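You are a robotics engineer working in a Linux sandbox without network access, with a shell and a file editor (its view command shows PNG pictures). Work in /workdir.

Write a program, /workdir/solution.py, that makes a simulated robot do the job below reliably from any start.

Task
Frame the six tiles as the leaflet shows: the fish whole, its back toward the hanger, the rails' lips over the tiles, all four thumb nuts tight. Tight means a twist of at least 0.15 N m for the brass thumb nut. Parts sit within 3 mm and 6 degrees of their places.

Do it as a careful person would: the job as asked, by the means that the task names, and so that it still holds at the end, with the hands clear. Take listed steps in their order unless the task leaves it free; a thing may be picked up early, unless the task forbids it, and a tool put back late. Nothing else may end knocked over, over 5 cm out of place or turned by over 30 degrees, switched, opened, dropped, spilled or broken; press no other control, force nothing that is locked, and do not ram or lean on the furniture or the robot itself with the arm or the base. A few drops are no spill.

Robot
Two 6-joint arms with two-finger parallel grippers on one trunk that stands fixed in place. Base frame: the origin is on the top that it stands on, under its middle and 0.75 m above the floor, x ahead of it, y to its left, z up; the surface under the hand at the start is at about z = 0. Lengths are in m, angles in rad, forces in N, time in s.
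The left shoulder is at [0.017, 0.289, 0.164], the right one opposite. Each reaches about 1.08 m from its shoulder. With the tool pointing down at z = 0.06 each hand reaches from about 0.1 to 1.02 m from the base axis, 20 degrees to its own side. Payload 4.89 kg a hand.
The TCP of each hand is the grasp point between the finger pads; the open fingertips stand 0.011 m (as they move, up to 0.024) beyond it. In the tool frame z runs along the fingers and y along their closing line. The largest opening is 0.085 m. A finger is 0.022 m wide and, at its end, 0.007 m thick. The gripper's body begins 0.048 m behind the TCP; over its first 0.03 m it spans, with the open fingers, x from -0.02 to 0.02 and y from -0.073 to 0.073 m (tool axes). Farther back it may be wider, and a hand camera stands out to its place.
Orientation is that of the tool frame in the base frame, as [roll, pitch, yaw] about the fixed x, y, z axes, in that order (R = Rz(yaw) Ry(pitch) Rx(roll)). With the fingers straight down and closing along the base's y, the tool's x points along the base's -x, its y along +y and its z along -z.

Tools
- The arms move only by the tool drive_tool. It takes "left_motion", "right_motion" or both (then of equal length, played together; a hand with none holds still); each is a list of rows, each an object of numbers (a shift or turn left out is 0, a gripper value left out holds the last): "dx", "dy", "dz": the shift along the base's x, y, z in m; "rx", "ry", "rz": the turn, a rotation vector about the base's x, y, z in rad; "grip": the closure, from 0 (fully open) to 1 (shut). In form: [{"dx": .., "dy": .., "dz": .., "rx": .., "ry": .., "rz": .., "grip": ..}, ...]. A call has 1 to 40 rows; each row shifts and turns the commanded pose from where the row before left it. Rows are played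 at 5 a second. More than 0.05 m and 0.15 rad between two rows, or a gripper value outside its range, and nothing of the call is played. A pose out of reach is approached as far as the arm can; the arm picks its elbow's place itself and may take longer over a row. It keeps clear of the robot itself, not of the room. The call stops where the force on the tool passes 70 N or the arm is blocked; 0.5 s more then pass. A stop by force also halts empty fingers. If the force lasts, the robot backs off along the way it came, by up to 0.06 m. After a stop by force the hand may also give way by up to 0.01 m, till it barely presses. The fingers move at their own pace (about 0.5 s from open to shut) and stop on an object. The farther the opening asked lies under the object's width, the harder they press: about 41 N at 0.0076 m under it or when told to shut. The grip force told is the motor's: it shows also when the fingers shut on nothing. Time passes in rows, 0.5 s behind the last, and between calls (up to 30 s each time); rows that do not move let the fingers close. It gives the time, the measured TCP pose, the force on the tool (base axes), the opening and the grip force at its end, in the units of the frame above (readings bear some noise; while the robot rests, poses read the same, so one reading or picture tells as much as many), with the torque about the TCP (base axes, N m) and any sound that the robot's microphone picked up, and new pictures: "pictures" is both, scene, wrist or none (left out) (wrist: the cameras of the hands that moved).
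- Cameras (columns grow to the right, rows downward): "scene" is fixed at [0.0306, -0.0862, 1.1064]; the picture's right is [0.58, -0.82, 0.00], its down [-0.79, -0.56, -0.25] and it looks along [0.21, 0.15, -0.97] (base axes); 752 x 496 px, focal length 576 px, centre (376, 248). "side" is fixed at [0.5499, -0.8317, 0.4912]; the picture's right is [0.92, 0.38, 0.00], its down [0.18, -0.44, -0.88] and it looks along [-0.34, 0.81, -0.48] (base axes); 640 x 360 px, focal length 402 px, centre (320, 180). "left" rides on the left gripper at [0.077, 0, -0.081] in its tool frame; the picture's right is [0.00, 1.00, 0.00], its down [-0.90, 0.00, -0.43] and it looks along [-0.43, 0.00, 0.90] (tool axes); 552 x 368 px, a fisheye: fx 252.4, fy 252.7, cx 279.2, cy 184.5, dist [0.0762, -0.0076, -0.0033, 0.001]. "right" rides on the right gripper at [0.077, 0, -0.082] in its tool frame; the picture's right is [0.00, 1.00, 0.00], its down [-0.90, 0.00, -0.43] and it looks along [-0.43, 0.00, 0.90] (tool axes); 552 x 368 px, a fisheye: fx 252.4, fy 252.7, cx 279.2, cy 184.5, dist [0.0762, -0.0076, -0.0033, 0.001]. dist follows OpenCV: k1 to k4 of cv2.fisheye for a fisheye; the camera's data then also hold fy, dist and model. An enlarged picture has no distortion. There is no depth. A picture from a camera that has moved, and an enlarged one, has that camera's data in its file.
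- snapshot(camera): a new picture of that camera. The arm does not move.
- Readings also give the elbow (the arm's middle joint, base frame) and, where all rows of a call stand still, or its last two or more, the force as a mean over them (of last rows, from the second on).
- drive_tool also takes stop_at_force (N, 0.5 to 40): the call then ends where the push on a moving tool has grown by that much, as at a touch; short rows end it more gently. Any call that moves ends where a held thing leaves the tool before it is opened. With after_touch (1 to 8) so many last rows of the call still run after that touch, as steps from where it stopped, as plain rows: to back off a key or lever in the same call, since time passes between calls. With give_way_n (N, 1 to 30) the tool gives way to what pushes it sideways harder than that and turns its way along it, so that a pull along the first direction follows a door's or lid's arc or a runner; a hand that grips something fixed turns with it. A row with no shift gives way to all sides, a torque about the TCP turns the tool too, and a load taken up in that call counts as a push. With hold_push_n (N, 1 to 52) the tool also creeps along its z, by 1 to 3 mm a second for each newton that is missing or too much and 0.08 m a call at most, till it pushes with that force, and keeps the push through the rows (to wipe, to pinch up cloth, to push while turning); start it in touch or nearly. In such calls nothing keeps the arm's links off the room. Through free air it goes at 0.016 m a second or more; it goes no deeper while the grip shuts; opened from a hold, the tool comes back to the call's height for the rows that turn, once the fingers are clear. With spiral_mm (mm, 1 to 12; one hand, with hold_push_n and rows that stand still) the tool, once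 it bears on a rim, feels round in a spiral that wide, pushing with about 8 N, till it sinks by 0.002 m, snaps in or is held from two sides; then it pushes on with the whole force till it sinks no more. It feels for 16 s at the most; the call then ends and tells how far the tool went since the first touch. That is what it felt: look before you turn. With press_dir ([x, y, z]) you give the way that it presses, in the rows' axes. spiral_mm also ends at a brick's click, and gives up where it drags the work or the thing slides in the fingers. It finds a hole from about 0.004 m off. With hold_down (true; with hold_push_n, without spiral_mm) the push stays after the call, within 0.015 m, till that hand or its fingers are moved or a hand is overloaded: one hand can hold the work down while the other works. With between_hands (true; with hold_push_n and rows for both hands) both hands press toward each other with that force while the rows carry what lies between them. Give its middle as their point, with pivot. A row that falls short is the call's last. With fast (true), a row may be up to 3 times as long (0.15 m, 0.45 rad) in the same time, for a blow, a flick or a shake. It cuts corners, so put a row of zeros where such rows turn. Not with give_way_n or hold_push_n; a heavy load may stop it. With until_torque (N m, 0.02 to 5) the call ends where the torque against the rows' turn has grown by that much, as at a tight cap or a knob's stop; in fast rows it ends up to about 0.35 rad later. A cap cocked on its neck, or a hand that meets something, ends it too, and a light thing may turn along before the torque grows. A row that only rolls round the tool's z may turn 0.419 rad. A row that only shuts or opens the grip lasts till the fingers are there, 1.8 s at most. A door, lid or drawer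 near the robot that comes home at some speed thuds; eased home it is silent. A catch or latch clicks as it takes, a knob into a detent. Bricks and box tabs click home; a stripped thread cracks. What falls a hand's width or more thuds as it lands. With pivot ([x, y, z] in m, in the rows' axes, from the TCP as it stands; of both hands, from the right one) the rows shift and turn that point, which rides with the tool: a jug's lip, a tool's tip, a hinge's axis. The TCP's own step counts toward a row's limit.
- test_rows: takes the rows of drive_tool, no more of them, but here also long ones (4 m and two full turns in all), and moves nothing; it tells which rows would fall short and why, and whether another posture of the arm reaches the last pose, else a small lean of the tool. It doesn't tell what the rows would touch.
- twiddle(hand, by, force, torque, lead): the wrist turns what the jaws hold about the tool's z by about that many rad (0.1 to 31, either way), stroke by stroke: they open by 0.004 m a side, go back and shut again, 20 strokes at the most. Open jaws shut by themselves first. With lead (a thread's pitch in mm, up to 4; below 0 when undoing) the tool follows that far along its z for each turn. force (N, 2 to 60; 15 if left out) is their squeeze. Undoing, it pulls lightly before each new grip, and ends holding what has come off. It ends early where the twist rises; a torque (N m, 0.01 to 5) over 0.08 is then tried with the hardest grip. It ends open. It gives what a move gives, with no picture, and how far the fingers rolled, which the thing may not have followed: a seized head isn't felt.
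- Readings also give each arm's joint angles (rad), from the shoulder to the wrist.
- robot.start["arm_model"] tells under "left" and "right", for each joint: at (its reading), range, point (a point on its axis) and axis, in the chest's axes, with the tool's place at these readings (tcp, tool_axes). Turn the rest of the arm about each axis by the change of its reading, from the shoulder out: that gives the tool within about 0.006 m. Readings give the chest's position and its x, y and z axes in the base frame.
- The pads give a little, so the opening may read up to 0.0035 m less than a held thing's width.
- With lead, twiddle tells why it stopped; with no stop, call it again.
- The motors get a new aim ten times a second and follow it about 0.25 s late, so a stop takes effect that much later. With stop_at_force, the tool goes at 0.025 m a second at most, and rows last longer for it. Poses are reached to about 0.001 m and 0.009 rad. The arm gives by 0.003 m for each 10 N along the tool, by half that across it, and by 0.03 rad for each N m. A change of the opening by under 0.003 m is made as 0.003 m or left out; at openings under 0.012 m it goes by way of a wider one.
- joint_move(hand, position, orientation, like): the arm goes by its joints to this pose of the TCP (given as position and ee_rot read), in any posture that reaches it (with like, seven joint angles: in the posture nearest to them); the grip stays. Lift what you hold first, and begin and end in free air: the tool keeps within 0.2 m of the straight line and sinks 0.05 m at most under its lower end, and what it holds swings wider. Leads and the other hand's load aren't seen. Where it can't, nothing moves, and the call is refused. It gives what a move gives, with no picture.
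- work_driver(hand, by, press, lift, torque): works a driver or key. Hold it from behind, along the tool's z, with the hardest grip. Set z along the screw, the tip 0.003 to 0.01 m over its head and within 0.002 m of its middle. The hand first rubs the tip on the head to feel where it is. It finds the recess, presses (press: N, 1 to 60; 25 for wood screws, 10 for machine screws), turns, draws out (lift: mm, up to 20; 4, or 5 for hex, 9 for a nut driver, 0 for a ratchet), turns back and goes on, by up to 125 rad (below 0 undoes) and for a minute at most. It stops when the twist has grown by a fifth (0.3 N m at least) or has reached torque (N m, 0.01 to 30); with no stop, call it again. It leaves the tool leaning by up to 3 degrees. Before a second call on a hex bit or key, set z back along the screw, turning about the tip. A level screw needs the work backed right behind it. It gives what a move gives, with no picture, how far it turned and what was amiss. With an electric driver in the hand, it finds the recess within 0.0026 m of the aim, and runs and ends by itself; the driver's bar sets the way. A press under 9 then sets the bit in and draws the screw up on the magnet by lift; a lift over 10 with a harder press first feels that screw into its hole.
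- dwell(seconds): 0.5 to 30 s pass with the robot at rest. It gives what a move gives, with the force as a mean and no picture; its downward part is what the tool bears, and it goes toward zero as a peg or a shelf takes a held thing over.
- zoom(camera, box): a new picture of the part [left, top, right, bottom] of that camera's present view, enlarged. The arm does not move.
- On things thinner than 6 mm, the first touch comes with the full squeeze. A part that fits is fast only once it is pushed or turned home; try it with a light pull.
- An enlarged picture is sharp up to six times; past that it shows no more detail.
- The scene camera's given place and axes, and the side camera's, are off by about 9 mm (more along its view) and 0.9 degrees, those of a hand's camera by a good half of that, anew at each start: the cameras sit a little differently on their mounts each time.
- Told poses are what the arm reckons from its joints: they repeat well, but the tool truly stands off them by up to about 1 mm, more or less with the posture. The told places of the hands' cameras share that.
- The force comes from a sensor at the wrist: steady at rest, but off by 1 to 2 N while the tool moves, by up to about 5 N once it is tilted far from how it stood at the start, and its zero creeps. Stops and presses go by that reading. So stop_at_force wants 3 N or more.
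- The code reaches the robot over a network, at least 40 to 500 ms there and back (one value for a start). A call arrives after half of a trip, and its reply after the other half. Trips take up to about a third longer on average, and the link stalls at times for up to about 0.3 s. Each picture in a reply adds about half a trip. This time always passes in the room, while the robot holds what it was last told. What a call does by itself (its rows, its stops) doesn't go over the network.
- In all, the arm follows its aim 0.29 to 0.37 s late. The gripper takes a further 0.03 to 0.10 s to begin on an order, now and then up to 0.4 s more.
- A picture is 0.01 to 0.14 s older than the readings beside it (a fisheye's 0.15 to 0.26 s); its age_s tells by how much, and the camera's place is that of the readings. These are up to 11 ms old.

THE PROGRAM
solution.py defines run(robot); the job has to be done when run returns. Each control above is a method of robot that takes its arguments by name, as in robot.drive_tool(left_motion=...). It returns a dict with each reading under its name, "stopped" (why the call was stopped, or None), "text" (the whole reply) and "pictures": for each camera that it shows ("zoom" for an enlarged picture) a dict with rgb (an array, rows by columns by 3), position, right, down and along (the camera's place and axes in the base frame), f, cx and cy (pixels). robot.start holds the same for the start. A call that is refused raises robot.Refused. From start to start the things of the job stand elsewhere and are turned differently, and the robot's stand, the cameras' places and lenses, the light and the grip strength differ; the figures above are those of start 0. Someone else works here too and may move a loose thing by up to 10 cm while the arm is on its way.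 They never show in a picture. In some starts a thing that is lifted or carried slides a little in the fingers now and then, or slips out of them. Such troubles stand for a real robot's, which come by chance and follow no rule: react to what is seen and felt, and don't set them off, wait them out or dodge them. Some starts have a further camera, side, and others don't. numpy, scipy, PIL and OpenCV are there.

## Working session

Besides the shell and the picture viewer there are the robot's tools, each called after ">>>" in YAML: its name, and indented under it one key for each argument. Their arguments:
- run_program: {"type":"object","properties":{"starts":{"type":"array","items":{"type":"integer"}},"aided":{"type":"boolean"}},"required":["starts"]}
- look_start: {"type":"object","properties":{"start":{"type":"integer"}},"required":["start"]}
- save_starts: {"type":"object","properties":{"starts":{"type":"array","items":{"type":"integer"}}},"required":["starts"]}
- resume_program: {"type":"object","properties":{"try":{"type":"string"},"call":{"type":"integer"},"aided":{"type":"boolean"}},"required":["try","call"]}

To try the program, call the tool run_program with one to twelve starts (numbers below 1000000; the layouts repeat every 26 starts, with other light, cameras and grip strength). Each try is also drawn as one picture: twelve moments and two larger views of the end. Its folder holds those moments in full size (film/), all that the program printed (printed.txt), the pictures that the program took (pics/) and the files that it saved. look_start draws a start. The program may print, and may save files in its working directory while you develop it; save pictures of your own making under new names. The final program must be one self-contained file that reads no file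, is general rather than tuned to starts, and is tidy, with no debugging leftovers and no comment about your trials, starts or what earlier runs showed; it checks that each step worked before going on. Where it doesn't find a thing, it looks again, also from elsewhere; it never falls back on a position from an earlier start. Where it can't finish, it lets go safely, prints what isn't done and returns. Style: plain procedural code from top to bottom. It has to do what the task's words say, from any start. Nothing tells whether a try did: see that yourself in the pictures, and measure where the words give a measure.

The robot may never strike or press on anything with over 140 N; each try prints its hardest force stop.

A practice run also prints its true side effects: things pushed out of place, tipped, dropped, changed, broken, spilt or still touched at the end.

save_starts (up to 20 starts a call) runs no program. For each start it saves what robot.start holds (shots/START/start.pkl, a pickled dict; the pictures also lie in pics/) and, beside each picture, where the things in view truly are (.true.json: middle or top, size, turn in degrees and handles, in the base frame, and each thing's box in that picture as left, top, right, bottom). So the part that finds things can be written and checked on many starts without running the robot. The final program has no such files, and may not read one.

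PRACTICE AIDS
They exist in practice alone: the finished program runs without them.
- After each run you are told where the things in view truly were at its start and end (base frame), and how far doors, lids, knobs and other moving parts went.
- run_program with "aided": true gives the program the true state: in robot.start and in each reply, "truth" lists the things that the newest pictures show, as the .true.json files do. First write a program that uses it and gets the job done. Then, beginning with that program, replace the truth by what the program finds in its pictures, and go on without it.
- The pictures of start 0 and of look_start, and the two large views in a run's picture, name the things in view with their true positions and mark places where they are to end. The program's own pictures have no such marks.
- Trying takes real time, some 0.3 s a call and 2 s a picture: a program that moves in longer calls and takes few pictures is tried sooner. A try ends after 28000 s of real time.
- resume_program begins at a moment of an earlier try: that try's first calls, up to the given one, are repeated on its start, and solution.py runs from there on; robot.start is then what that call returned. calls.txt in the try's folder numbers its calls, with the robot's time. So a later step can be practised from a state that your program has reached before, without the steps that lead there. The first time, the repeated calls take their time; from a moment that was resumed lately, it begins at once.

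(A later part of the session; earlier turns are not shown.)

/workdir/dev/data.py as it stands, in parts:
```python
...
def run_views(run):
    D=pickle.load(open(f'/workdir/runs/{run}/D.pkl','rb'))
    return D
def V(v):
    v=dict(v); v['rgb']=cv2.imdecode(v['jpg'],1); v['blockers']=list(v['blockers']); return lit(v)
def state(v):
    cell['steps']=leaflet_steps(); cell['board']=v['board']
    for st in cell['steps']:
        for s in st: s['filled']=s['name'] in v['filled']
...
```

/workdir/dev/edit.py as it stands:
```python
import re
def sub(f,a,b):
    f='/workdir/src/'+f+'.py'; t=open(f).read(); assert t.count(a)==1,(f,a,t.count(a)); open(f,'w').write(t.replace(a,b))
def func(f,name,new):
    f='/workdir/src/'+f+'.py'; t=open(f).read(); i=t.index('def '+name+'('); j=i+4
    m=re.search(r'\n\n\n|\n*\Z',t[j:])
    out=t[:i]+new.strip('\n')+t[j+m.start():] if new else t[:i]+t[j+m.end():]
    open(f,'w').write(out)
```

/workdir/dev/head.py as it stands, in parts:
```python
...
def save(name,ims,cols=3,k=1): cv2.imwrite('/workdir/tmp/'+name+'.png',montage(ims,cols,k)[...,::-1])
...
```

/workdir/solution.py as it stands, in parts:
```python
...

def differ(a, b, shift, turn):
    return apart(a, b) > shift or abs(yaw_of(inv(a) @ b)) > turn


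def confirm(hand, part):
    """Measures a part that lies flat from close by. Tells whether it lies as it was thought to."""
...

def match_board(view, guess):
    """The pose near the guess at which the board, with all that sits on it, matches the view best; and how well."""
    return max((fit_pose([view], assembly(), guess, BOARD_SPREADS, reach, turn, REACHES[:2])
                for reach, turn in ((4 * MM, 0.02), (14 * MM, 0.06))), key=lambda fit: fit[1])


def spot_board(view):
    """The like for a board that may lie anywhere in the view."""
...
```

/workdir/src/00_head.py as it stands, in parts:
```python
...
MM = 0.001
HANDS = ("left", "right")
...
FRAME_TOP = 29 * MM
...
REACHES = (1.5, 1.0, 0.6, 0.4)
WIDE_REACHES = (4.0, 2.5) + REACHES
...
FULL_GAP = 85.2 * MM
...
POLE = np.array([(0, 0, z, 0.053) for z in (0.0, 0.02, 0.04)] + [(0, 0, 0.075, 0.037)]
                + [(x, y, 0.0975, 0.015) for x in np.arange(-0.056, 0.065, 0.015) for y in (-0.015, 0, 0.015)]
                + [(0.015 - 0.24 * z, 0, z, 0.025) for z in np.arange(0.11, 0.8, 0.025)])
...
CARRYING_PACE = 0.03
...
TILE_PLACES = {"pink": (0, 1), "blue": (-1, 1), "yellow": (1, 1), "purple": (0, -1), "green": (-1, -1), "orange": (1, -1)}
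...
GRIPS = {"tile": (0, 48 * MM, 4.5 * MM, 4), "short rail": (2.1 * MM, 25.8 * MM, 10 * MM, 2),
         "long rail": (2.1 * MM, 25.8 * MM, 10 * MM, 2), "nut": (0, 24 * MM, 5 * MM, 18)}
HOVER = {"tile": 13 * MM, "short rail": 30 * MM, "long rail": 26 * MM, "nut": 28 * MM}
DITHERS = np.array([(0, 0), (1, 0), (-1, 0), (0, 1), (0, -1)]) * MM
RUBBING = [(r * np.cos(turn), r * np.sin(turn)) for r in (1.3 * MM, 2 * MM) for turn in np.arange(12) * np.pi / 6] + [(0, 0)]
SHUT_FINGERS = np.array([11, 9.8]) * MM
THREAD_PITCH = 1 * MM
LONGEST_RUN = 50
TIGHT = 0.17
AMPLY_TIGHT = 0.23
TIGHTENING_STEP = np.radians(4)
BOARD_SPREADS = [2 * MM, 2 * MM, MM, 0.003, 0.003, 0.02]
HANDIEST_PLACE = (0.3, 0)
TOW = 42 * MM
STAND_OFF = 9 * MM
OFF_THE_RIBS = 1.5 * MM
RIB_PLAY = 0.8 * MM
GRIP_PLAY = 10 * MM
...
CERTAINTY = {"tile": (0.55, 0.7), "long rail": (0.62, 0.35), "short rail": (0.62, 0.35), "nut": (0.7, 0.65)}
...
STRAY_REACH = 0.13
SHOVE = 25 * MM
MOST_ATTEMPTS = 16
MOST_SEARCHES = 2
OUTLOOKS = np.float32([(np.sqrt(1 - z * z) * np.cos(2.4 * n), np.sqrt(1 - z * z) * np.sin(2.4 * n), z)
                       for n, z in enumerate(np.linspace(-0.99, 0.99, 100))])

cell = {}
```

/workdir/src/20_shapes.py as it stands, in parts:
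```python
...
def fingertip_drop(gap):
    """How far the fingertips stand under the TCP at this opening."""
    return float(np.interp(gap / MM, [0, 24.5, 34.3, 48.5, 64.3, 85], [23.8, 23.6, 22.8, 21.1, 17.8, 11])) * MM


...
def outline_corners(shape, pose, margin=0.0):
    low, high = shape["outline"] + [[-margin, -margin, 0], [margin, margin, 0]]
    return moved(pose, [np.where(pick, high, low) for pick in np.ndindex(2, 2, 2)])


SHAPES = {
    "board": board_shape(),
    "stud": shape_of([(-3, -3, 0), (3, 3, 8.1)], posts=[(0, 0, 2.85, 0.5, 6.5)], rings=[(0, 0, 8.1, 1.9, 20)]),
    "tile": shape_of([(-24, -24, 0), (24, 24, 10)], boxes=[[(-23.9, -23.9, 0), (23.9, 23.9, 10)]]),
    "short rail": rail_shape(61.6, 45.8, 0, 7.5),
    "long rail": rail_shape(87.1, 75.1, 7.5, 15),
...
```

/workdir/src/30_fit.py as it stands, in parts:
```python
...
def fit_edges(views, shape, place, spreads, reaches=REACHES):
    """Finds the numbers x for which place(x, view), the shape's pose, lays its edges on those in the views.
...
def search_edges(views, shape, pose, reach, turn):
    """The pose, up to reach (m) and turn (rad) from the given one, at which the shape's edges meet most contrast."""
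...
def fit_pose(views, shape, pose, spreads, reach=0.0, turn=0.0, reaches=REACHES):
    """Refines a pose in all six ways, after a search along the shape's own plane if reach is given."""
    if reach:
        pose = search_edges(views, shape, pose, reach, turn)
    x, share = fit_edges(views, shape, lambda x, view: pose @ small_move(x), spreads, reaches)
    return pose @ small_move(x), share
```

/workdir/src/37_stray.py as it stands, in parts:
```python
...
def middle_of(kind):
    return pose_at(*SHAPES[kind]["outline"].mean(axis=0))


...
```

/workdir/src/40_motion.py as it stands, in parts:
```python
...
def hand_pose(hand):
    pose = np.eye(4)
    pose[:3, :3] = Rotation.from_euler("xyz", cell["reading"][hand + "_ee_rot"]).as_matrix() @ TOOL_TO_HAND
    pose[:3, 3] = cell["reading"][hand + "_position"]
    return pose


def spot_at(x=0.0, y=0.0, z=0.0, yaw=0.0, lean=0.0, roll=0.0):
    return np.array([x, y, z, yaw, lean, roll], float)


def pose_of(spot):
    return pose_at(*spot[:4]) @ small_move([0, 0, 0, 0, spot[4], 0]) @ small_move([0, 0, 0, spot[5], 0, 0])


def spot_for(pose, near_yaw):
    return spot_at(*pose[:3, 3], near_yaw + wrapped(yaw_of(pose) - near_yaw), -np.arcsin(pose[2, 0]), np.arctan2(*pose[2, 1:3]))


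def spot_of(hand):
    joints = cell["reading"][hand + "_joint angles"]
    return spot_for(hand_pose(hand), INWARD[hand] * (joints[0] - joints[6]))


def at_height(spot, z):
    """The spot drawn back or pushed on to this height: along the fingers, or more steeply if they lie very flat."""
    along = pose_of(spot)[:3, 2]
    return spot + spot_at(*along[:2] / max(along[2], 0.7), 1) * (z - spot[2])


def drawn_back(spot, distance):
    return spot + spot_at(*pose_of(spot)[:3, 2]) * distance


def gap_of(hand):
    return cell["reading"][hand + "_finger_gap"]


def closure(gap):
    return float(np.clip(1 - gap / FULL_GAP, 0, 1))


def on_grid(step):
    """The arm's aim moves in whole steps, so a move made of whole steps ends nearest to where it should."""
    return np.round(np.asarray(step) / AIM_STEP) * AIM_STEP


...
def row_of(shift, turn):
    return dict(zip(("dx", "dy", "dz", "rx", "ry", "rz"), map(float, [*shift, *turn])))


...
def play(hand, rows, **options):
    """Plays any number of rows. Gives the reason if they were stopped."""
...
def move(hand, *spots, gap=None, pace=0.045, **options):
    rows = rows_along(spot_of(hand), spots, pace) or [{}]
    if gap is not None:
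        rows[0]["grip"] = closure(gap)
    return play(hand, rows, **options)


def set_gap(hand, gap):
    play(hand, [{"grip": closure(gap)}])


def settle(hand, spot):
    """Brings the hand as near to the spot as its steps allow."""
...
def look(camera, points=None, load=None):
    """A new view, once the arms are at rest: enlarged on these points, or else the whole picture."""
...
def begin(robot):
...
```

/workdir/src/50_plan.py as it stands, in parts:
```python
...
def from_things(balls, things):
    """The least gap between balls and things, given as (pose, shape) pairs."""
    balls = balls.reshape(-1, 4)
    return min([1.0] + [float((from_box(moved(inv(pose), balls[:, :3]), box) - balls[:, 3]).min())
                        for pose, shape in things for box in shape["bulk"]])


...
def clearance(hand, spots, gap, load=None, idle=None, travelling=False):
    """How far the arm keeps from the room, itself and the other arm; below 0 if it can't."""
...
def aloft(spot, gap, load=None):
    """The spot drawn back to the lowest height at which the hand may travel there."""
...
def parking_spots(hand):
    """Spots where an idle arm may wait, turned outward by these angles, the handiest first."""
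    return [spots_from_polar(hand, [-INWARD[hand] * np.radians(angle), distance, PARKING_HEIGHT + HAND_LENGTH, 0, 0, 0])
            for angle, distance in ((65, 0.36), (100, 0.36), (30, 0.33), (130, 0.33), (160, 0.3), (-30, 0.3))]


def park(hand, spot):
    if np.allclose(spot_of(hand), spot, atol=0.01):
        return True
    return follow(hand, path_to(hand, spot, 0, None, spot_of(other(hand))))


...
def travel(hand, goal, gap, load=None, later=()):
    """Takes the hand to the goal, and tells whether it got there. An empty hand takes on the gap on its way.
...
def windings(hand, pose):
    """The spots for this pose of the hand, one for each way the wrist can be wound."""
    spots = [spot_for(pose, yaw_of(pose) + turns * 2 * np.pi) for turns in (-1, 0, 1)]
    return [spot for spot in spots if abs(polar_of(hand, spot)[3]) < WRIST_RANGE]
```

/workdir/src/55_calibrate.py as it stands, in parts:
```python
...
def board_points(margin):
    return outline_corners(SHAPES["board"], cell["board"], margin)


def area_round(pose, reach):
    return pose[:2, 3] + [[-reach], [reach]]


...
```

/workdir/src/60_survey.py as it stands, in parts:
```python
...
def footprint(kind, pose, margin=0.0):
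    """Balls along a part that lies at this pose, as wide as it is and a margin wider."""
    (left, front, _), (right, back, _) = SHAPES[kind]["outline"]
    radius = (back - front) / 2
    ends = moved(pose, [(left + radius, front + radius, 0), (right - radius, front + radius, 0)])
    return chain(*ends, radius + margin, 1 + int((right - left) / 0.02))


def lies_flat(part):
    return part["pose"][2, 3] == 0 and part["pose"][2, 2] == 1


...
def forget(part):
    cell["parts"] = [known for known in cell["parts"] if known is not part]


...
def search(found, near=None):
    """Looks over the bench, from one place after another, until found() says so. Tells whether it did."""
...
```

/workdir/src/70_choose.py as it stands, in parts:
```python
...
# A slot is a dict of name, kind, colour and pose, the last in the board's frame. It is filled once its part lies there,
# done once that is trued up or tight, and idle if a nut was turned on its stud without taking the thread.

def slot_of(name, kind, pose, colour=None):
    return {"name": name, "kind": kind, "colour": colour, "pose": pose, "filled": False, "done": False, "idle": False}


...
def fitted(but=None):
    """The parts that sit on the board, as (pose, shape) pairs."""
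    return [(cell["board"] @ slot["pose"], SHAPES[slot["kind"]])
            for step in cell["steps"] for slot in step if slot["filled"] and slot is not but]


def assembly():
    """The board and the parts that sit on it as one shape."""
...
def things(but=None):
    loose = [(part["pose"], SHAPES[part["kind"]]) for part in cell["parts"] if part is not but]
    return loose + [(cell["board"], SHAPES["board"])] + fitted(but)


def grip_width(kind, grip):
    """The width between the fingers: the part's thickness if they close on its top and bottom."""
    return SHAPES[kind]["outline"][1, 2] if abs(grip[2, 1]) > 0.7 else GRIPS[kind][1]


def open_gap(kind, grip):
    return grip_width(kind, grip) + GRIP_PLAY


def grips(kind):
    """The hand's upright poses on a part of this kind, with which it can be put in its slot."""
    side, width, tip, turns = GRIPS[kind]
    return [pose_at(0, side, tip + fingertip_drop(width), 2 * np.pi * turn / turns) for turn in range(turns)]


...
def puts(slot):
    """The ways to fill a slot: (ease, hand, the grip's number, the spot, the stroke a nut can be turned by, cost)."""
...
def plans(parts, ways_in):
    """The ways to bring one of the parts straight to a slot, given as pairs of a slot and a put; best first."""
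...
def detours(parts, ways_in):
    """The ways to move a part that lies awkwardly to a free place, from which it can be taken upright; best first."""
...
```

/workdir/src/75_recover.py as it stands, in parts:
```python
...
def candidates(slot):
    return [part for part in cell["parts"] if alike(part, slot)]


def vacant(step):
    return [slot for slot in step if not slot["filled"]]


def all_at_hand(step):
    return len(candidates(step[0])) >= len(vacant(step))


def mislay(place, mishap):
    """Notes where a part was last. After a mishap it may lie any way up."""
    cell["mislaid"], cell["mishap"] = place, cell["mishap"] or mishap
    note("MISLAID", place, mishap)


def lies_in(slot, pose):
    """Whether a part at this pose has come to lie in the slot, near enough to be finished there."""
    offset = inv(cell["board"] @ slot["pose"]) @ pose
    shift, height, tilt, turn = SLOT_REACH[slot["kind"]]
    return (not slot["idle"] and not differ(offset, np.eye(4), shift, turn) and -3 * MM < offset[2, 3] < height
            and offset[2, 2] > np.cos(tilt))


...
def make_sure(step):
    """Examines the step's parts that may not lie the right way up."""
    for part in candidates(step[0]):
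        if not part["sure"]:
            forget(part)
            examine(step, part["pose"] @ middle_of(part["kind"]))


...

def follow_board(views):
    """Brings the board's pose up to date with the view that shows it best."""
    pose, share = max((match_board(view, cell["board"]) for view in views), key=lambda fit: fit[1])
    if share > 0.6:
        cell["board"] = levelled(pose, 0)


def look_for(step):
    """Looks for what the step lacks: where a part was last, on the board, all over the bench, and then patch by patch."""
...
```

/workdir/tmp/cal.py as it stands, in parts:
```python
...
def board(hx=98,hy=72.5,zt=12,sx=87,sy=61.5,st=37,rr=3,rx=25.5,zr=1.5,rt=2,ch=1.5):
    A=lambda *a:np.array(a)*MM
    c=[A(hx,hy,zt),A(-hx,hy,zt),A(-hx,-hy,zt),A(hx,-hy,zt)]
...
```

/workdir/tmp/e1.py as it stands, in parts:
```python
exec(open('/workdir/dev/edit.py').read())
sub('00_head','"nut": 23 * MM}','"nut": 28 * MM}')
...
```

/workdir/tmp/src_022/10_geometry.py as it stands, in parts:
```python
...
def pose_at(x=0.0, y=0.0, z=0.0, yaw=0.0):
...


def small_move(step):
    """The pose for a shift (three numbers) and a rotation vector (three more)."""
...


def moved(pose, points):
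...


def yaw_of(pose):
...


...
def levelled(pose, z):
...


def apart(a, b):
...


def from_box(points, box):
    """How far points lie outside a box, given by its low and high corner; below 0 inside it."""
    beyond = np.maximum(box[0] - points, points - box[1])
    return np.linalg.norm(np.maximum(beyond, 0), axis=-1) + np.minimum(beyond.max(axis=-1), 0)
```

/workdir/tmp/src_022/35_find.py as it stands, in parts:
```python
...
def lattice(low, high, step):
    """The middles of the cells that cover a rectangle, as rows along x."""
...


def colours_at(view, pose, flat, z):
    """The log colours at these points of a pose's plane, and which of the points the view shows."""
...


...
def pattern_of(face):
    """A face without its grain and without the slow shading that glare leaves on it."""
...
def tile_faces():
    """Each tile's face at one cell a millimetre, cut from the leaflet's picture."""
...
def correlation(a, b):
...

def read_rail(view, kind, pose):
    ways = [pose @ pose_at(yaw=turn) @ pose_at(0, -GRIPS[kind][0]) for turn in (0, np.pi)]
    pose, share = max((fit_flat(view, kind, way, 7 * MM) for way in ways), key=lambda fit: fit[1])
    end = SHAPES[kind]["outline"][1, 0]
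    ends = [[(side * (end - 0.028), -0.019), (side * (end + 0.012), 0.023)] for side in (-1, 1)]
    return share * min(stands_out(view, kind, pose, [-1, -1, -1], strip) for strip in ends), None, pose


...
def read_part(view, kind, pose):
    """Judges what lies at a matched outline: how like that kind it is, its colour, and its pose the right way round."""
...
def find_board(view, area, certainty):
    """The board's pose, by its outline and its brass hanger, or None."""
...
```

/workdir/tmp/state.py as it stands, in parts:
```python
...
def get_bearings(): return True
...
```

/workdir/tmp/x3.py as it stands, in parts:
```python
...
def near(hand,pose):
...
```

```bash
cd /workdir; cat > src/80_handle.py <<'P'

# ---------------------------------------------------------------- taking and carrying

def holds(hand, width):
    return -7 * MM < gap_of(hand) - width < 4 * MM


def lift(hand, load=None):
    move(hand, aloft(spot_of(hand), gap_of(hand), load))


def lower(hand, z, force):
    """Goes straight down till the hand meets something, to this height at the lowest. Gives the height reached."""
    move(hand, spot_of(hand) + spot_at(z=z - spot_of(hand)[2]), pace=0.004, stop_at_force=force)
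    return spot_of(hand)[2]


def let_go(hand, gap):
    set_gap(hand, gap)
    back = drawn_back(spot_of(hand), 0.02)
    move(hand, back, aloft(back, gap))


def confirm(hand, part):
    """Measures a part that lies flat from close by. Tells whether it lies as it was thought to."""
    kind, before = part["kind"], part["pose"]
    view = look(hand, outline_corners(SHAPES[kind], before, 0.025))
    outline = search_edges([view], SHAPES[kind], before, 8 * MM, 0.05) @ pose_at(0, GRIPS[kind][0])
    likeness, colour, pose = read_part(view, kind, outline)
    note("confirm", kind, part["colour"], likeness, inv(before) @ pose)
    if likeness < CERTAINTY[kind][1] or colour != part["colour"]:
        forget(part)
        mislay(before, False)
        return False
    part["pose"] = pose_at(*pose[:2, 3], 0, yaw_of(before if kind == "nut" else pose))
    part["range"] = 0.0
    return not differ(before, part["pose"], 8 * MM, 0.15)


def close_on(hand, spot, gap):
    """Comes along the fingers to a spot with them this far open, and shuts them if it gets there."""
    move(hand, drawn_back(spot, 0.022), gap=gap)
    settle(hand, drawn_back(spot, 0.022))
    move(hand, spot, pace=0.004, stop_at_force=5)
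    if np.linalg.norm((spot_of(hand) - spot)[:3]) < 3 * MM:
        set_gap(hand, 0)
    note("close on", hand, (spot_of(hand) - spot) * 1000, gap_of(hand), cell["reading"][hand + "_finger_force"])


def grasp(hand, part, grip):
    """Grips and lifts a part, which then counts as loose no more. Tells whether it came up."""
    kind, spot = part["kind"], spot_for(part["pose"] @ grip, spot_of(hand)[3])
    forget(part)
    close_on(hand, spot, open_gap(kind, grip))
    if holds(hand, grip_width(kind, grip)):
        if lies_flat(part) or not move(hand, spot_of(hand) + spot_at(z=0.025), pace=0.005, stop_at_force=8):
            lift(hand, (SHAPES[kind], inv(grip)))
            return True
    cell["failures"].append((hand, spot))
    let_go(hand, open_gap(kind, grip))
    mislay(part["pose"], True)
    return False


def set_down(hand, part, grip, spot):
    """Lays the held part on the bench at this spot of the hand, and notes how it lies there."""
    kind = part["kind"]
    gap, load = open_gap(kind, grip), (SHAPES[kind], inv(grip))
    if not travel(hand, aloft(spot, gap, load), gap, load) and not holds(hand, grip_width(kind, grip)):
        return mislay(hand_pose(hand), True)
    if apart(hand_pose(hand), pose_of(aloft(spot, gap, load))) < 0.01:
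        move(hand, spot + spot_at(z=0.02), pace=CARRYING_PACE)
    lower(hand, spot[2] - 4 * MM, 4)
    pose, held = hand_pose(hand) @ load[1], holds(hand, grip_width(kind, grip))
    note("set down", pose, held)
    let_go(hand, gap)
    if held and pose[2, 2] > np.cos(0.25) and pose[2, 3] < 6 * MM:
        cell["parts"].append(dict(part, pose=levelled(pose, 0), range=np.inf))
    else:
        mislay(pose, True)


def rub(hand, trace, push):
    """Pushes down and moves the hand through these points, which are in the board's axes and start where it is."""
    steps = np.diff([(0, 0), (0, 0), *trace], axis=0)
    play(hand, [row_of(cell["board"][:3, :2] @ step, [0, 0, 0]) for step in steps], hold_push_n=push)


def drag(hand, top, shift):
    """Presses the shut fingers on a point on top of a part and draws it by a shift, which is in the board's axes."""
    above = spot_at(*top + [0, 0, fingertip_drop(0) + 0.015], spot_of(hand)[3])
    move(hand, aloft(above, 0), gap=0)
    move(hand, above)
    if lower(hand, above[2] - 0.022, 3) > above[2] - 0.02:
        rub(hand, np.linspace(0, shift, 2 + int(np.linalg.norm(shift) / (3 * MM))), 4)
    lift(hand)


def shove(part):
    """Drags a part that no hand can grip a little way, to where there is most room round it."""
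    shape, others = SHAPES[part["kind"]], things(but=part)
    rim = np.c_[outline_corners(shape, part["pose"], 8 * MM), np.zeros(8)]
    shifts = [SHOVE * np.array([np.cos(turn), np.sin(turn), 0, 0]) for turn in cell["attempts"] + np.arange(6) * np.pi / 3]
    shift = max(shifts, key=lambda shift: sum(min(from_things(ball + shift, others), 5 * MM) for ball in rim))
    middle = (part["pose"] @ middle_of(part["kind"]))[:3, 3]
    top = middle + [0, 0, (np.ptp(shape["outline"], axis=0) / 2 / np.maximum(np.abs(part["pose"][2, :3]), 1e-3)).min()]
    for hand, turn in product(cell["hands"], np.arange(4) * np.pi / 2):
        for spot in windings(hand, pose_at(*top + [0, 0, fingertip_drop(0)], turn)):
            way = np.array([spot, spot + spot_at(*shift)])
            if clearance(hand, way, 0) > 0.015 and travel(hand, aloft(spot, 0), 0, later=way):
                note("shove", part["pose"], shift)
                drag(hand, top, shift[:3] @ cell["board"][:3, :2])
                forget(part)
                return mislay(part["pose"], True)


# ---------------------------------------------------------------- keeping track of the board

def spot_board(view):
    """The pose of a board that may lie anywhere in the view, and how well it matches."""
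    guess = find_board(view, area_round(cell["board"], 0.25), 0.3)
    return (None, 0.0) if guess is None else match_board(view, guess)


def locate_board(hand, load=None):
    """Measures the board anew from where the hand is. Gives the view, or None if it doesn't show the board."""
    view = look(hand, board_points(0.008), load)
    pose, share = match_board(view, cell["board"])
    if share < 0.7:
        whole = look(hand, None, load)
        elsewhere, better = spot_board(whole)
        note("board doubtful", share, better)
        if better > max(share, match_board(whole, pose)[1]) + 0.05:
            view, pose, share = whole, elsewhere, better
    if share < 0.4:
        return None
    before, cell["board"] = cell["board"], pose
    bare = dict(view, blockers=view["blockers"] + fitted())
    fine, fine_share = fit_pose([bare], SHAPES["board"], pose, BOARD_SPREADS, reaches=REACHES[1:])
    view["board"] = fine if fine_share > 0.6 else pose
    note("board", inv(before) @ view["board"], share, fine_share, (inv(pose) @ fine)[:3, 3] * 1000)
    cell["board"] = levelled(view["board"], 0)
    return view


def cramped():
    """Whether the board lies so that the hands have little room at a slot that is still to fill."""
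    return any(all(put[0] < 0.5 for put in puts(slot)) for step in cell["steps"] for slot in vacant(step))


def tow_board():
    """Draws the board by a bare stud toward the middle of the bench, the way on which least lies about."""
    middle = cell["board"][:2, 3]
    way = complex(*HANDIEST_PLACE - middle)
    shifts = [way * min(1, TOW / abs(way)) * np.exp(1j * turn) for turn in (0, 0.4, -0.4, 0.8, -0.8)]
    ends = [pose_at(shift.real, shift.imag) @ cell["board"] for shift in shifts]
    balls = np.vstack([POLE] + [footprint(part["kind"], part["pose"]) for part in cell["parts"]])
    end = max(ends, key=lambda pose: min(from_things(balls, [(pose, SHAPES["board"])]), 0.01))
    shift = spot_at(*end[:2, 3] - middle)
    studs = [cell["board"] @ slot["pose"] for slot in vacant(cell["steps"][-1])]
    for stud in sorted(studs, key=lambda stud: -stud[:2, 3] @ shift[:2]):
        for hand, turn in product(cell["hands"], np.arange(4) * np.pi / 2):
            for spot in windings(hand, pose_at(*stud[:2, 3], FRAME_TOP + 2 * MM + fingertip_drop(0), np.angle(way) + turn)):
                if clearance(hand, [spot, spot + shift], 0.025) > 0.015 and travel(hand, aloft(spot, 0.025), 0.025, later=[spot]):
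                    before = cell["board"]
                    if locate_board(hand) is None or differ(before, cell["board"], 5 * MM, 0.05):
                        return False
                    close_on(hand, spot + spot_at(*(cell["board"] @ inv(before) @ stud - stud)[:2, 3]), 0.025)
                    gripped = abs(gap_of(hand) - 5 * MM) < 3 * MM
                    if gripped:
                        move(hand, spot_of(hand) + shift, pace=0.005, stop_at_force=20)
                        cell["board"] = end
                    set_gap(hand, 0.025)
                    move(hand, at_height(spot_of(hand), 0.15), gap=FULL_GAP)
                    locate_board(hand)
                    note("towed", inv(before) @ cell["board"])
                    return gripped
    return False


# ---------------------------------------------------------------- fitting a part

def measure_load(hand, load):
    """The load as it now sits in the fingers, or None if it isn't found there."""
    shape, held = load
    view = look(hand, outline_corners(shape, hand_pose(hand) @ held, 0.008))
    spreads = [3 * MM, MM, 2 * MM, 0.01, 0.06, 0.015]
    x, share = max((fit_edges([view], shape, lambda x, view: view["hand"] @ small_move(x) @ held, spreads, reaches)
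                    for reaches in (REACHES, WIDE_REACHES)), key=lambda fit: fit[1])
    note("load", small_move(x), share)
    return (shape, small_move(x) @ held) if share > 0.45 else None


def line_up(hand, kind, load, target):
    """Brings the load over its target, measuring both till they stay put. Gives the hand's spot for it to sit there."""
    for _ in range(3):
        before, start, measured = cell["board"], spot_of(hand), measure_load(hand, load)
        view = measured and locate_board(hand, measured)
        if view is None or differ(before, cell["board"], 0.015, 0.15):
            return None
        place = view["board"] @ target
        if kind == "nut":
            close = look(hand, outline_corners(SHAPES["stud"], place, 0.008), measured)
            stud, share = fit_pose([close], SHAPES["stud"], place, [MM, MM, 1e-5, 1e-4, 1e-4, 1e-4], 1.5 * MM)
            note("stud fit", inv(hand_pose(hand)) @ stud @ inv(place) @ hand_pose(hand), share)
            place = stud if share > 0.6 else place
        goal = spot_for(levelled(place, target[2, 3]) @ inv(levelled(measured[1], measured[1][2, 3])), start[3])
        settle(hand, goal + spot_at(z=HOVER[kind]))
        if (np.abs(spot_of(hand) - start)[:4] < [3 * MM, 3 * MM, 15 * MM, 0.04]).all():
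            break
    return goal


def seat_tile(hand, goal, offset):
    """Sets a tile down and, with a light push on it, rubs it in between the ribs and up to those that it is near."""
    left = lower(hand, goal[2] - 3 * MM, 4) - goal[2]
    if left > 4 * MM:
        note("caught", left * 1000)
        return False
    to_and_fro = [] if abs(offset[0]) > 0.5 * MM else [(x * MM, 0) for x in (2, 2, -2, -2, 0)]
    rub(hand, [*to_and_fro, -np.sign(offset.round(3)) * (OFF_THE_RIBS + RIB_PLAY) * (np.abs(offset) < STAND_OFF / 2)], 4)
    note("down", left * 1000, (spot_of(hand) - goal)[2] * 1000, cell["board"][:3, :2].T @ (spot_of(hand) - goal)[:3] * 1000, cell["reading"][hand + "_ft_force"])
    return True


def seat_rail(hand, goal, outward):
    """Slips a rail over its studs, rubbing it round where it catches on them or on a lap, and draws it outward."""
    for height, force in ((11.5 * MM, 4), (0, 8)):
        z = lower(hand, goal[2] + height - 2 * MM, force)
        note("rail at", (spot_of(hand) - goal) * 1000, cell["reading"][hand + "_ft_force"], cell["reading"][hand + "_moment"])
        if z > goal[2] + height + 1.5 * MM:
            rub(hand, RUBBING, force + 2)
            note("rubbed", (spot_of(hand) - goal) * 1000, cell["reading"][hand + "_ft_force"], cell["reading"][hand + "_moment"])
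        if spot_of(hand)[2] > goal[2] + height + 1.5 * MM:
            return False
        if height:
            move(hand, spot_of(hand) + spot_at(*1.5 * MM * outward))
    return True


def seat_nut(hand, goal):
    """Feels a nut on to its stud: it is on when it sinks deeper than it does at a touch beside its hole."""
    def touch(x, y):
        above = goal + spot_at(*pose_of(goal)[:3, :3] @ [x, y, 12 * MM])
        move(hand, at_height(spot_of(hand), above[2]))
        settle(hand, above)
        z = lower(hand, goal[2] + 2 * MM, 3)
        note("touch", x * 1000, y * 1000, (z - goal[2]) * 1000)
        return z

    on_tip = touch(0, 4 * MM)
    return any(holds(hand, GRIPS["nut"][1]) and on_tip - touch(*1.4 * dither) > 1.5 * MM for dither in DITHERS)


def bring_down(hand, slot, load):
    """Lowers the load into its slot, measuring anew and aiming a little aside when it catches. Tells whether it sits."""
    kind, target = slot["kind"], slot["pose"] @ slot["offset"]
    for dither in np.zeros((2, 2)) if kind == "nut" else 0.8 * DITHERS:
        goal = line_up(hand, kind, load, target @ pose_at(*dither))
        if goal is None or not holds(hand, GRIPS[kind][1]):
            return False
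        if kind == "tile":
            sits = seat_tile(hand, goal, slot["offset"][:2, 3])
        else:
            sits = seat_nut(hand, goal) if kind == "nut" else seat_rail(hand, goal, -(cell["board"] @ target)[:3, 1])
        if sits or not holds(hand, GRIPS[kind][1]):
            return sits
        move(hand, at_height(spot_of(hand), goal[2] + HOVER[kind]))
    return False


def grip_anew(hand, start, z, gap):
    """Lets go of the nut, turns back to the stroke's start and grips again at this height."""
    back = on_grid(np.array([*start[:2], z, *start[3:]]) - spot_of(hand))
    count = max(1, int(np.ceil(abs(back[3]) / 0.4)))
    play(hand, [{"grip": closure(0.031)}] + [{"rz": back[3] / count}] * count
         + [row_of([*back[:2] * (np.abs(back[:2]) > 1.5 * MM), min(0.0, back[2])], [0, 0, 0]), {"grip": closure(gap)}])


def run_down(hand, stroke):
    """Runs a nut down its stud in quick strokes with a light grip. Tells whether it came to bear."""
    start, total, count = spot_of(hand), 0.0, int(np.ceil(stroke / 0.4))
    lowest = FRAME_TOP + grips("nut")[0][2, 3] - 1.5 * MM
    play(hand, [{"dz": -MM}])
    for _ in range(int(LONGEST_RUN / stroke) + 1):
        bears = "torque grew" in (play(hand, [{"rz": -stroke / count}] * count, until_torque=0.15) or "")
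        total += start[3] - spot_of(hand)[3]
        grip_anew(hand, start, max(lowest, start[2] - total / (2 * np.pi) * THREAD_PITCH), 0 if bears else 0.021)
        if bears or not holds(hand, GRIPS["nut"][1]) or gap_of(hand) < 0.0215:
            break
    note("run down", total, bears, (spot_of(hand) - start) * 1000)
    return bears


def tighten(hand, stroke, unloaded):
    """Turns a nut on in small steps with the hardest grip, reading the torque after each. Tells whether it is tight."""
    start, torques = spot_of(hand), []
    for _ in range(3):
        for _ in range(int(min(stroke, 0.8) / TIGHTENING_STEP)):
            play(hand, [{"rz": -TIGHTENING_STEP}])
            torques.append(cell["reading"][hand + "_moment"][2] - unloaded)
            if torques[-1] > AMPLY_TIGHT or sum(torque > TIGHT for torque in torques[-4:]) == 4:
                note("tight", np.array(torques), unloaded)
                return True
        grip_anew(hand, start, start[2], 0)
    note("not tight", np.array(torques), unloaded)
    return False


def measure_slot(hand, slot):
    """Measures the part in a slot anew. Tells whether it was found there."""
    view = locate_board(hand)
    if view is None:
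        return False
    view["blockers"] += fitted(but=slot)
    kind, home = slot["kind"], view["board"] @ slot["pose"]
    pose, reach, turn = home @ slot["offset"], 3 * MM, 1e-4 if kind == "nut" else 0.03
    if kind == "tile":
        pose, reach = match_face(view, slot["colour"], pose), MM
    pose, share = (None, 0.0) if pose is None else fit_pose([view], SHAPES[kind], pose, [2 * MM] * 3 + [0.03, 0.03, turn], reach, turn)
    note("slot", slot["name"], None if pose is None else inv(home) @ pose, share)
    if share > 0.4:
        slot["offset"] = inv(home) @ pose
    return share > 0.4


def nudge(hand, slot, outward, proud):
    """Pushes a tile that stands proud of its place by that much inward, with the shut fingers."""
    way = cell["board"][:3, :2] @ outward
    square = yaw_of(cell["board"]) + np.round((spot_of(hand)[3] - yaw_of(cell["board"])) / (np.pi / 2)) * np.pi / 2
    reach = np.abs(way @ pose_at(yaw=square)[:3, :2]) @ SHUT_FINGERS
    edge = moved(cell["board"] @ slot["pose"], [*24 * MM * outward, 3 * MM + fingertip_drop(0)]) + reach * way
    end = spot_at(*edge - RIB_PLAY * way, square)
    behind = end + spot_at(*way * (proud + 5 * MM))
    move(hand, at_height(behind, end[2] + 0.025), gap=0)
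    settle(hand, at_height(behind, end[2] + 0.025))
    if lower(hand, end[2], 4) < end[2] + 2 * MM:
        move(hand, end, pace=0.003, stop_at_force=8)
        note("nudge", outward, proud * 1000, (spot_of(hand) - end)[:3] @ way * 1000)
        move(hand, behind)
    lift(hand)


def true_up(hand, slot):
    """Draws a laid tile off a rib that it lies on, and pushes it in till it leaves room for the rails.

    Tells whether it was found in its slot.
    """
    (column, row), start = TILE_PLACES[slot["colour"]], spot_of(hand)
    sides = [np.array(side, float) for side in ((0, row), (column, 0)) if any(side)]
    free = [side for side in sides if from_things(np.r_[moved(cell["board"] @ slot["pose"], [*32 * MM * side, 9 * MM]), 0], fitted()) > 0]
    ribs = [-side for side in sides] if column else [np.array(side, float) for side in ((0, -row), (1, 0), (-1, 0))]
    for _ in range(5):
        if not measure_slot(hand, slot):
            return False
        corners = outline_corners(SHAPES["tile"], slot["offset"])[:, :2]
        overlaps = [(corners @ side).max() - 24 * MM for side in ribs]
        proud = [(corners @ side).max() - 24 * MM for side in free]
        if max(overlaps) > 2.5 * MM:
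            shift = -sum(side * (overlap + MM * abs(side @ sum(sides))) for side, overlap in zip(ribs, overlaps) if overlap > 2 * MM)
            note("drag", shift * 1000)
            drag(hand, moved(cell["board"] @ slot["pose"] @ slot["offset"], [0, 0, 10 * MM]), shift)
        elif max(proud, default=0) > 1.1 * MM:
            nudge(hand, slot, free[np.argmax(proud)], max(proud))
        else:
            break
        move(hand, start, gap=GRIPS["tile"][1] + GRIP_PLAY)
    return True


def finish(hand, slot, stroke, unloaded):
    """With the hand on the part in a slot or over it: screws a nut on, lets go, trues a tile up, and checks the result."""
    kind, tight = slot["kind"], False
    if holds(hand, GRIPS[kind][1]):
        if kind == "nut":
            bears = run_down(hand, stroke)
            tight, slot["idle"], slot["offset"] = bears and tighten(hand, stroke, unloaded), not bears, pose_at(z=0 if bears else 3 * MM)
        set_gap(hand, GRIPS[kind][1] + 5 * MM)
    lift(hand)
    found = true_up(hand, slot) if kind == "tile" else measure_slot(hand, slot)
    height = slot["offset"][2, 3]
    slot["idle"] = slot["idle"] and height > 4.5 * MM
    slot["filled"] = tight or found and lies_in(slot, cell["board"] @ slot["pose"] @ slot["offset"])
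    slot["done"] = slot["filled"] and height < 2.8 * MM and (tight if kind == "nut" else not differ(slot["offset"], np.eye(4), 2.8 * MM, 0.07))
    if not slot["filled"]:
        mislay(cell["board"] @ slot["pose"], True)
P
cat > src/90_job.py <<'P'

# ---------------------------------------------------------------- the job

def choices(step):
    """The plans to try for filling one of the step's slots, best first. A part that has gone astray is fetched first."""
    parts, ways_in = candidates(step[0]), [(slot, put) for slot in vacant(step) for put in puts(slot)]
    if not ways_in:
        return []
    strays = [part for part in parts if not lies_flat(part)]
    direct = [] if strays else plans(parts, ways_in)
    if direct and direct[0]["ease"] >= 0.6 * max(put[0] for _, put in ways_in):
        return direct
    return [plan for plan in detours(strays or parts, ways_in) if not direct or plan["ease"] > direct[0]["ease"]] + direct


def doubt_tiles():
    """Has the tiles looked over again, as long as a rail is still to come."""
    for step in cell["steps"][:len(TILE_PLACES)] if vacant(cell["steps"][-2]) else ():
        step[0]["done"] = False


def carry_out(plan):
    """With the hand over the plan's part: takes it, and fits it in its slot or lays it in a better place."""
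    hand, part, slot, grip = plan["hand"], plan["part"], plan["slot"], plan["grip"]
    kind, width = part["kind"], grip_width(part["kind"], grip)
    gap, load = open_gap(kind, grip), (SHAPES[kind], inv(grip))
    if lies_flat(part) and not confirm(hand, part) or not grasp(hand, part, grip):
        return
    if apart(part["pose"], cell["board"]) < STRAY_REACH and not lies_flat(part):
        doubt_tiles()
    if slot is not None and holds(hand, width) and travel(hand, aloft(plan["put"], gap, load), gap, load, [plan["put"]]):
        slot.update(offset=inv(cell["board"] @ slot["pose"]) @ pose_of(plan["put"]) @ load[1], idle=False)
        unloaded = cell["reading"][hand + "_moment"][2]
        if bring_down(hand, slot, load):
            slot["filled"] = True
            return finish(hand, slot, plan["stroke"], unloaded)
        doubt_tiles()
    if not holds(hand, width):
        note("DROPPED", kind, spot_of(hand))
        return mislay(hand_pose(hand), True)
    if slot is not None:
        cell["failures"].append((hand, plan["put"]))
    set_down(hand, part, grip, plan["put" if slot is None else "pick"])


def revisit(slot):
    """Goes back to a part that lies in its slot but is not done."""
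    kind = slot["kind"]
    gap = GRIPS[kind][1] + GRIP_PLAY
    for _, hand, number, spot, stroke, _ in sorted(puts(slot), key=lambda put: put[5] - 4 * put[0])[:6]:
        if travel(hand, aloft(spot, gap), gap, later=[spot]):
            unloaded = cell["reading"][hand + "_moment"][2]
            if kind == "nut" and measure_slot(hand, slot):
                seat = cell["board"] @ slot["pose"] @ pose_at(z=max(slot["offset"][2, 3], 0) + MM)
                close_on(hand, spot_for(seat @ grips(kind)[number], spot[3]), gap)
            return finish(hand, slot, stroke, unloaded)


def work_on(step):
    """Makes one attempt to get on with a step."""
    unfinished = [slot for slot in step if slot["filled"] and not slot["done"]]
    if unfinished:
        return revisit(unfinished[0])
    make_sure(step)
    if not all_at_hand(step) and cell["searches"] < MOST_SEARCHES:
        return look_for(step)
    options = choices(step)
    for plan in options[:8]:
        hand, kind = plan["hand"], step[0]["kind"]
        gap, load = open_gap(kind, plan["grip"]), (SHAPES[kind], inv(plan["grip"]))
        note("plan", plan["slot"]["name"] if plan["slot"] else "detour", hand, plan["pick"], plan["put"], plan["ease"], plan.get("stroke"))
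        if travel(hand, aloft(plan["pick"], gap, load), gap, later=[plan["pick"], aloft(plan["put"], gap, load), plan["put"]]):
            return carry_out(plan)
        cell["failures"].append((hand, plan["pick"]))
    if candidates(step[0]) and not options:
        shove(min(candidates(step[0]), key=lies_flat))


def assemble():
    """Works on the first step that isn't done, again and again, for as long as the job gets on."""
    roomy, most_done, setbacks = pose_at(z=1), 0, 0
    while setbacks < MOST_ATTEMPTS:
        steps = [step for step in cell["steps"] if not all(slot["done"] for slot in step)]
        if not steps:
            return
        if differ(roomy, cell["board"], 0.01, 0.1) and (not cramped() or tow_board() or setbacks > 1):
            roomy = cell["board"]
        work_on(steps[0])
        cell["attempts"] += 1
        done = sum(slot["done"] for step in cell["steps"] for slot in step)
        most_done, setbacks = max(most_done, done), 0 if done > most_done else setbacks + (done == most_done)


def stand_clear():
    """Sets down whatever a hand still holds, and parks the arms."""
    for hand in HANDS:
        if gap_of(hand) > 5 * MM and cell["reading"][hand + "_finger_force"] > 10:
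            lower(hand, 0.02, 4)
            let_go(hand, gap_of(hand) + 5 * MM)
    for hand in HANDS + HANDS[:1]:
        park(hand, parking_spots(hand)[0])


def run(robot):
    begin(robot)
    try:
        if get_bearings():
            search(kit_complete)
            assemble()
    except robot.Refused as refusal:
        print("The robot refused a call:", refusal)
    stand_clear()
    undone = [slot["name"] + (" (laid, but not checked off)" if slot["filled"] else "")
              for step in cell["steps"] for slot in step if not slot["done"]]
    print("Not done: " + ", ".join(undone) if undone else "The frame is finished.")
P
cat > tmp/e2.py <<'P'
exec(open('/workdir/dev/edit.py').read())
sub('00_head','SHOVE = 25 * MM\n','''SHOVE = 25 * MM

# For each kind: the shift, height, tilt and turn within which a part that has fallen counts as lying in a slot.
SLOT_REACH = {"tile": (11 * MM, 3.5 * MM, 0.08, 0.25), "short rail": (3 * MM, 2.5 * MM, 0.06, 0.05),
              "long rail": (3 * MM, 2.5 * MM, 0.06, 0.05), "nut": (2 * MM, 7.5 * MM, 0.12, np.inf)}
''')
sub('70_choose','''# done once that is trued up or tight, and idle if a nut was turned on its stud without taking the thread.
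''','''# at some offset; done once that is trued up or tight; and idle if a nut was turned on it without taking the thread.
''')
sub('70_choose','''    return {"name": name, "kind": kind, "colour": colour, "pose": pose, "filled": False, "done": False, "idle": False}''',
'''    return {"name": name, "kind": kind, "colour": colour, "pose": pose, "offset": np.eye(4),
            "filled": False, "done": False, "idle": False}''')
sub('10_geometry','def from_box(','''def differ(a, b, shift, turn):
    return apart(a, b) > shift or abs(yaw_of(inv(a) @ b)) > turn


def from_box(''')
sub('75_recover','def follow_board(views):','''def match_board(view, guess):
    """The pose near the guess at which the board, with all that sits on it, matches the view best; and how well."""
    return max((fit_pose([view], assembly(), guess, BOARD_SPREADS, reach, turn, REACHES[:2])
                for reach, turn in ((4 * MM, 0.02), (14 * MM, 0.06))), key=lambda fit: fit[1])


def follow_board(views):''')
sub('35_find','def read_rail(','''def match_face(view, colour, pose):
    """The pose, up to 12 mm from the given one, at which the view shows this tile's piece of the picture; or None."""
    faces, shown = colours_at(view, pose, lattice([-34 * MM] * 2, [34 * MM] * 2, MM), 10 * MM)
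    windows = {(x, y): np.s_[y + 12:y + 56, x + 12:x + 56] for x, y in product(range(-12, 13), repeat=2)}
    match, (x, y) = max(((correlation(pattern_of(faces[cut])[shown[cut]], tile_faces()[colour][shown[cut]]), shift)
                         for shift, cut in windows.items() if shown[cut].mean() > 0.5), default=(0.0, (0, 0)))
    note("face", colour, match, x, y)
    return pose @ pose_at(x * MM, y * MM) if match > 0.55 else None


def read_rail(''')
P
python3 tmp/e2.py
cat > tmp/m1.py <<'P'
exec(open('/workdir/dev/data.py').read())
note=lambda *a:N.append(a)
for run in ['022_start5','022_start7','020_start1','020_start4','020_start20','020_start3','019_start17']:
    D=run_views(run)
    for v in D:
        if 'measure_slot' not in v['by']: continue
        state(v); S=[s for st in cell['steps'] for s in st if s['filled']]
        if S[-1]['kind']!='tile': continue
        w=V(v); pose,share=match_board(w,cell['board'])
        bare=dict(w,blockers=w['blockers']+fitted()); fine,fs=fit_pose([bare],SHAPES['board'],pose,BOARD_SPREADS,reaches=REACHES[1:]); B=fine if fs>.6 else pose
        slot=S[-1]; w['blockers']+=fitted(but=slot); home=B@slot['pose']; N=[]; t0=time.time()
        p=match_face(w,slot['colour'],home); t=time.time()-t0
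        if p is None: print(run,slot['name'],N); continue
        q,s=fit_pose([w],SHAPES['tile'],p,[2*MM]*3+[.03]*3,MM,.03)
        print(run,int(v['t']),slot['name'],round(N[0][2],2),N[0][3:],np.round((inv(home)@q)[:3,3]*1000,1),round(s,2),'%.1fs'%t)
P
OMP_NUM_THREADS=1 python3 tmp/m1.py
```

```text
022_start5 170 pink tile 0.95 (1, 0) [ 0.8 -0.9  0.2] 0.69 0.2s
022_start5 203 blue tile 0.88 (0, 1) [ 0.9  1.2 -0.4] 0.78 0.1s
022_start5 216 blue tile 0.88 (1, 0) [ 1.3 -0.7  0.3] 0.8 0.1s
022_start5 255 yellow tile 0.96 (0, 0) [-0.8 -0.7  0. ] 0.62 0.1s
022_start5 288 purple tile 0.96 (0, 0) [ 0.1  0.6 -0.9] 0.85 0.2s
022_start5 326 green tile 0.94 (0, -9) [-0.7 -8.7 -2.3] 0.89 0.1s
022_start5 341 green tile 0.93 (1, 0) [-0.5  1.2 -1.6] 0.74 0.1s
022_start5 384 orange tile 0.94 (0, -10) [-0.5 -9.4 -0.2] 0.66 0.1s
022_start5 398 orange tile 0.95 (0, 1) [-1.2  2.4  1.1] 0.76 0.1s
022_start7 222 pink tile 0.95 (1, 2) [ 0.6  2.3 -0.3] 0.72 0.1s
022_start7 236 pink tile 0.94 (1, -1) [ 0.2 -0.8  0.1] 0.65 0.1s
022_start7 284 blue tile 0.93 (0, 1) [ 0.7  0.8 -0.2] 0.95 0.1s
022_start7 318 yellow tile 0.97 (0, -1) [ 1.5 -0.8  1. ] 0.66 0.1s
022_start7 332 yellow tile 0.97 (0, -1) [ 1.3 -0.8  0.8] 0.63 0.1s
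022_start7 345 yellow tile 0.98 (0, -1) [ 0.9 -0.8  0.7] 0.65 0.1s
022_start7 390 purple tile 0.94 (-1, 1) [-1.   0.8  0. ] 0.72 0.2s
022_start7 445 green tile 0.93 (0, -9) [ 0.  -9.2 -0.6] 0.63 0.2s
022_start7 457 green tile 0.93 (0, 1) [0.4 0.8 0.1] 0.85 0.2s
022_start7 530 orange tile 0.97 (-1, -8) [-0.8 -8.1 -0.1] 0.83 0.2s
022_start7 544 orange tile 0.96 (0, 0) [-0.3  0.6 -0.4] 0.87 0.2s
020_start1 200 pink tile 0.89 (0, 1) [ 0.2  1.1 -0.2] 0.91 0.1s
020_start1 212 pink tile 0.9 (0, 0) [ 0.1 -0.6 -0.4] 0.67 0.1s
020_start1 250 blue tile 0.85 (-2, 0) [-0.9  0.5 -0.9] 0.92 0.1s
020_start1 265 blue tile 0.86 (0, 1) [ 0.8  0.5 -1. ] 0.85 0.1s
020_start4 191 pink tile 0.95 (1, 0) [0.7 0.4 0.4] 0.8 0.1s
020_start4 223 blue tile 0.88 (-1, 1) [-0.3  0.4 -0.8] 0.94 0.1s
020_start4 250 yellow tile 0.88 (1, 0) [ 0.7 -0.1 -0.8] 0.81 0.1s
020_start4 261 yellow tile 0.87 (0, 0) [ 0.1 -0.1 -0.8] 0.8 0.1s
020_start4 339 purple tile 0.97 (0, 0) [ 0.1  0.3 -0.6] 0.89 0.1s
020_start20 164 pink tile 0.97 (0, 1) [-0.3  0.7 -0.6] 0.71 0.1s
020_start20 191 blue tile 0.76 (0, 1) [-0.   0.7 -0.7] 0.95 0.1s
020_start20 201 blue tile 0.78 (0, -1) [ 0.8 -0.8  0.4] 0.84 0.1s
020_start20 225 yellow tile 0.96 (0, 0) [ 0.4  0.4 -1.1] 0.92 0.2s
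020_start20 253 purple tile 0.97 (0, 0) [0.4 1.1 0.1] 0.89 0.2s
020_start20 green tile [('face', 'green', 0.5494549870491028, 0, -10)]
020_start20 green tile [('face', 'green', 0.4395780861377716, -2, 2)]
020_start20 green tile [('face', 'green', 0.4277976155281067, -1, 2)]
020_start20 334 orange tile 0.95 (8, 0) [ 8.2  0.2 -0.4] 0.83 0.1s
020_start20 345 orange tile 0.95 (-1, 0) [-0.7  0.1 -0.7] 0.84 0.1s
020_start3 177 pink tile 0.96 (0, 0) [-0.3 -0.  -0.4] 0.9 0.2s
020_start3 204 blue tile 0.92 (-1, -1) [-0.2 -0.5 -0.8] 0.87 0.1s
020_start3 267 yellow tile 0.97 (-1, 2) [-0.8  1.5 -0.3] 0.66 0.1s
020_start3 277 yellow tile 0.97 (-1, 0) [-0.8 -0.6 -0.4] 0.66 0.1s
020_start3 303 purple tile 0.98 (0, -1) [-0.3 -0.1 -1. ] 0.85 0.2s
020_start3 335 green tile 0.95 (-8, -2) [-8.8 -1.  -0.3] 0.76 0.2s
020_start3 345 green tile 0.95 (0, -2) [ 0.7 -1.6 -0.3] 0.83 0.2s
020_start3 357 green tile 0.95 (0, -2) [ 0.7 -1.4 -0.2] 0.88 0.2s
020_start3 366 green tile 0.95 (1, -2) [ 0.8 -1.2 -0.2] 0.93 0.2s
020_start3 377 green tile 0.95 (1, -2) [ 0.7 -1.3 -0.2] 0.9 0.2s
019_start17 156 pink tile 0.95 (0, 0) [-0.   0.3 -0.8] 0.93 0.1s
019_start17 177 blue tile 0.85 (0, 1) [ 0.1  0.4 -0.7] 0.9 0.1s
019_start17 204 yellow tile 0.96 (0, 1) [-0.4  0.4 -0.7] 0.95 0.2s
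019_start17 237 purple tile 0.96 (0, -1) [-0.  -0.2 -1.1] 0.95 0.2s
019_start17 260 green tile 0.88 (-7, -1) [-8.7 -0.6 -0.7] 0.83 0.2s
019_start17 270 green tile 0.86 (2, -1) [ 0.6 -0.8 -0.5] 0.85 0.2s
019_start17 281 green tile 0.86 (1, 0) [ 0.6 -0.5 -0.6] 0.83 0.2s
019_start17 305 orange tile 0.74 (0, -10) [  0.3 -10.1  -0.9] 0.72 0.2s
019_start17 315 orange tile 0.85 (0, 1) [-0.   0.5 -0.6] 0.86 0.2s
```

```bash
cd /workdir; cat > tmp/m2.py <<'P'
exec(open('/workdir/dev/data.py').read())
note=lambda *a:None
ims=[]
for run,ts in [('020_start20',None),('022_start5',(398,))]:
    D=run_views(run)
    for v in D:
        if 'measure_slot' not in v['by']: continue
        state(v); S=[s for st in cell['steps'] for s in st if s['filled']]
        if (ts and int(v['t']) not in ts) or (not ts and S[-1]['colour']!='green'): continue
        w=V(v); ims.append(w['rgb'])
save('a',ims,2)
P
OMP_NUM_THREADS=1 python3 tmp/m2.py; grep -A12 "green tile" runs/020_start3/log.txt | grep -E "nudge|slot|board" | head -20
```

```text
 327 board [1.7, -0.9, -0.1, -0.0, -0.0, 0.0] 0.774 0.89 [0.035, 0.038, -0.026]
 330 board [0.1, -0.1, 0.1, -0.1, -0.0, -0.0] 0.781 0.954 [0.044, 0.062, -0.09]
 335 board [-0.3, 0.2, 0.0, -0.0, -0.0, 0.0] 0.757 0.905 [0.026, 0.034, -0.047]
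 335 slot green tile [-8.8, -1.0, -0.3, 0.7, -0.0, -0.3] 0.764
 341 nudge [-1.0, 0.0] 8.95 0.351
 345 board [0.7, -0.2, 0.1, -0.0, 0.0, 0.1] 0.756 0.888 [0.04, 0.036, 0.017]
 345 slot green tile [0.7, -1.6, -0.3, 0.8, 0.2, -0.1] 0.851
 353 nudge [0.0, -1.0] 1.72 0.701
 357 board [0.0, 0.1, -0.1, -0.0, 0.0, 0.0] 0.768 0.889 [0.043, 0.046, -0.004]
 357 slot green tile [0.7, -1.4, -0.2, 0.8, 0.0, 0.1] 0.875
 362 nudge [0.0, -1.0] 1.56 0.76
 366 board [-0.1, -0.0, -0.1, -0.0, -0.0, -0.0] 0.768 0.88 [0.031, 0.038, -0.003]
 366 slot green tile [0.8, -1.2, -0.2, 0.8, -0.2, -0.0] 0.925
 373 nudge [0.0, -1.0] 1.33 1.3
 378 board [0.2, -0.0, 0.0, -0.0, -0.1, -0.0] 0.787 0.889 [0.022, 0.03, -0.01]
 378 slot green tile [0.7, -1.2, -0.2, 0.8, 0.0, 0.1] 0.9
 448 board [-1.8, 1.0, -1.0, 0.3, 0.1, 0.1] 0.791 0.725 [-0.032, 0.066, -0.004]
 452 board [0.3, 0.2, -0.5, -0.2, 0.1, -0.0] 0.777 0.79 [0.038, 0.242, -0.002]
```

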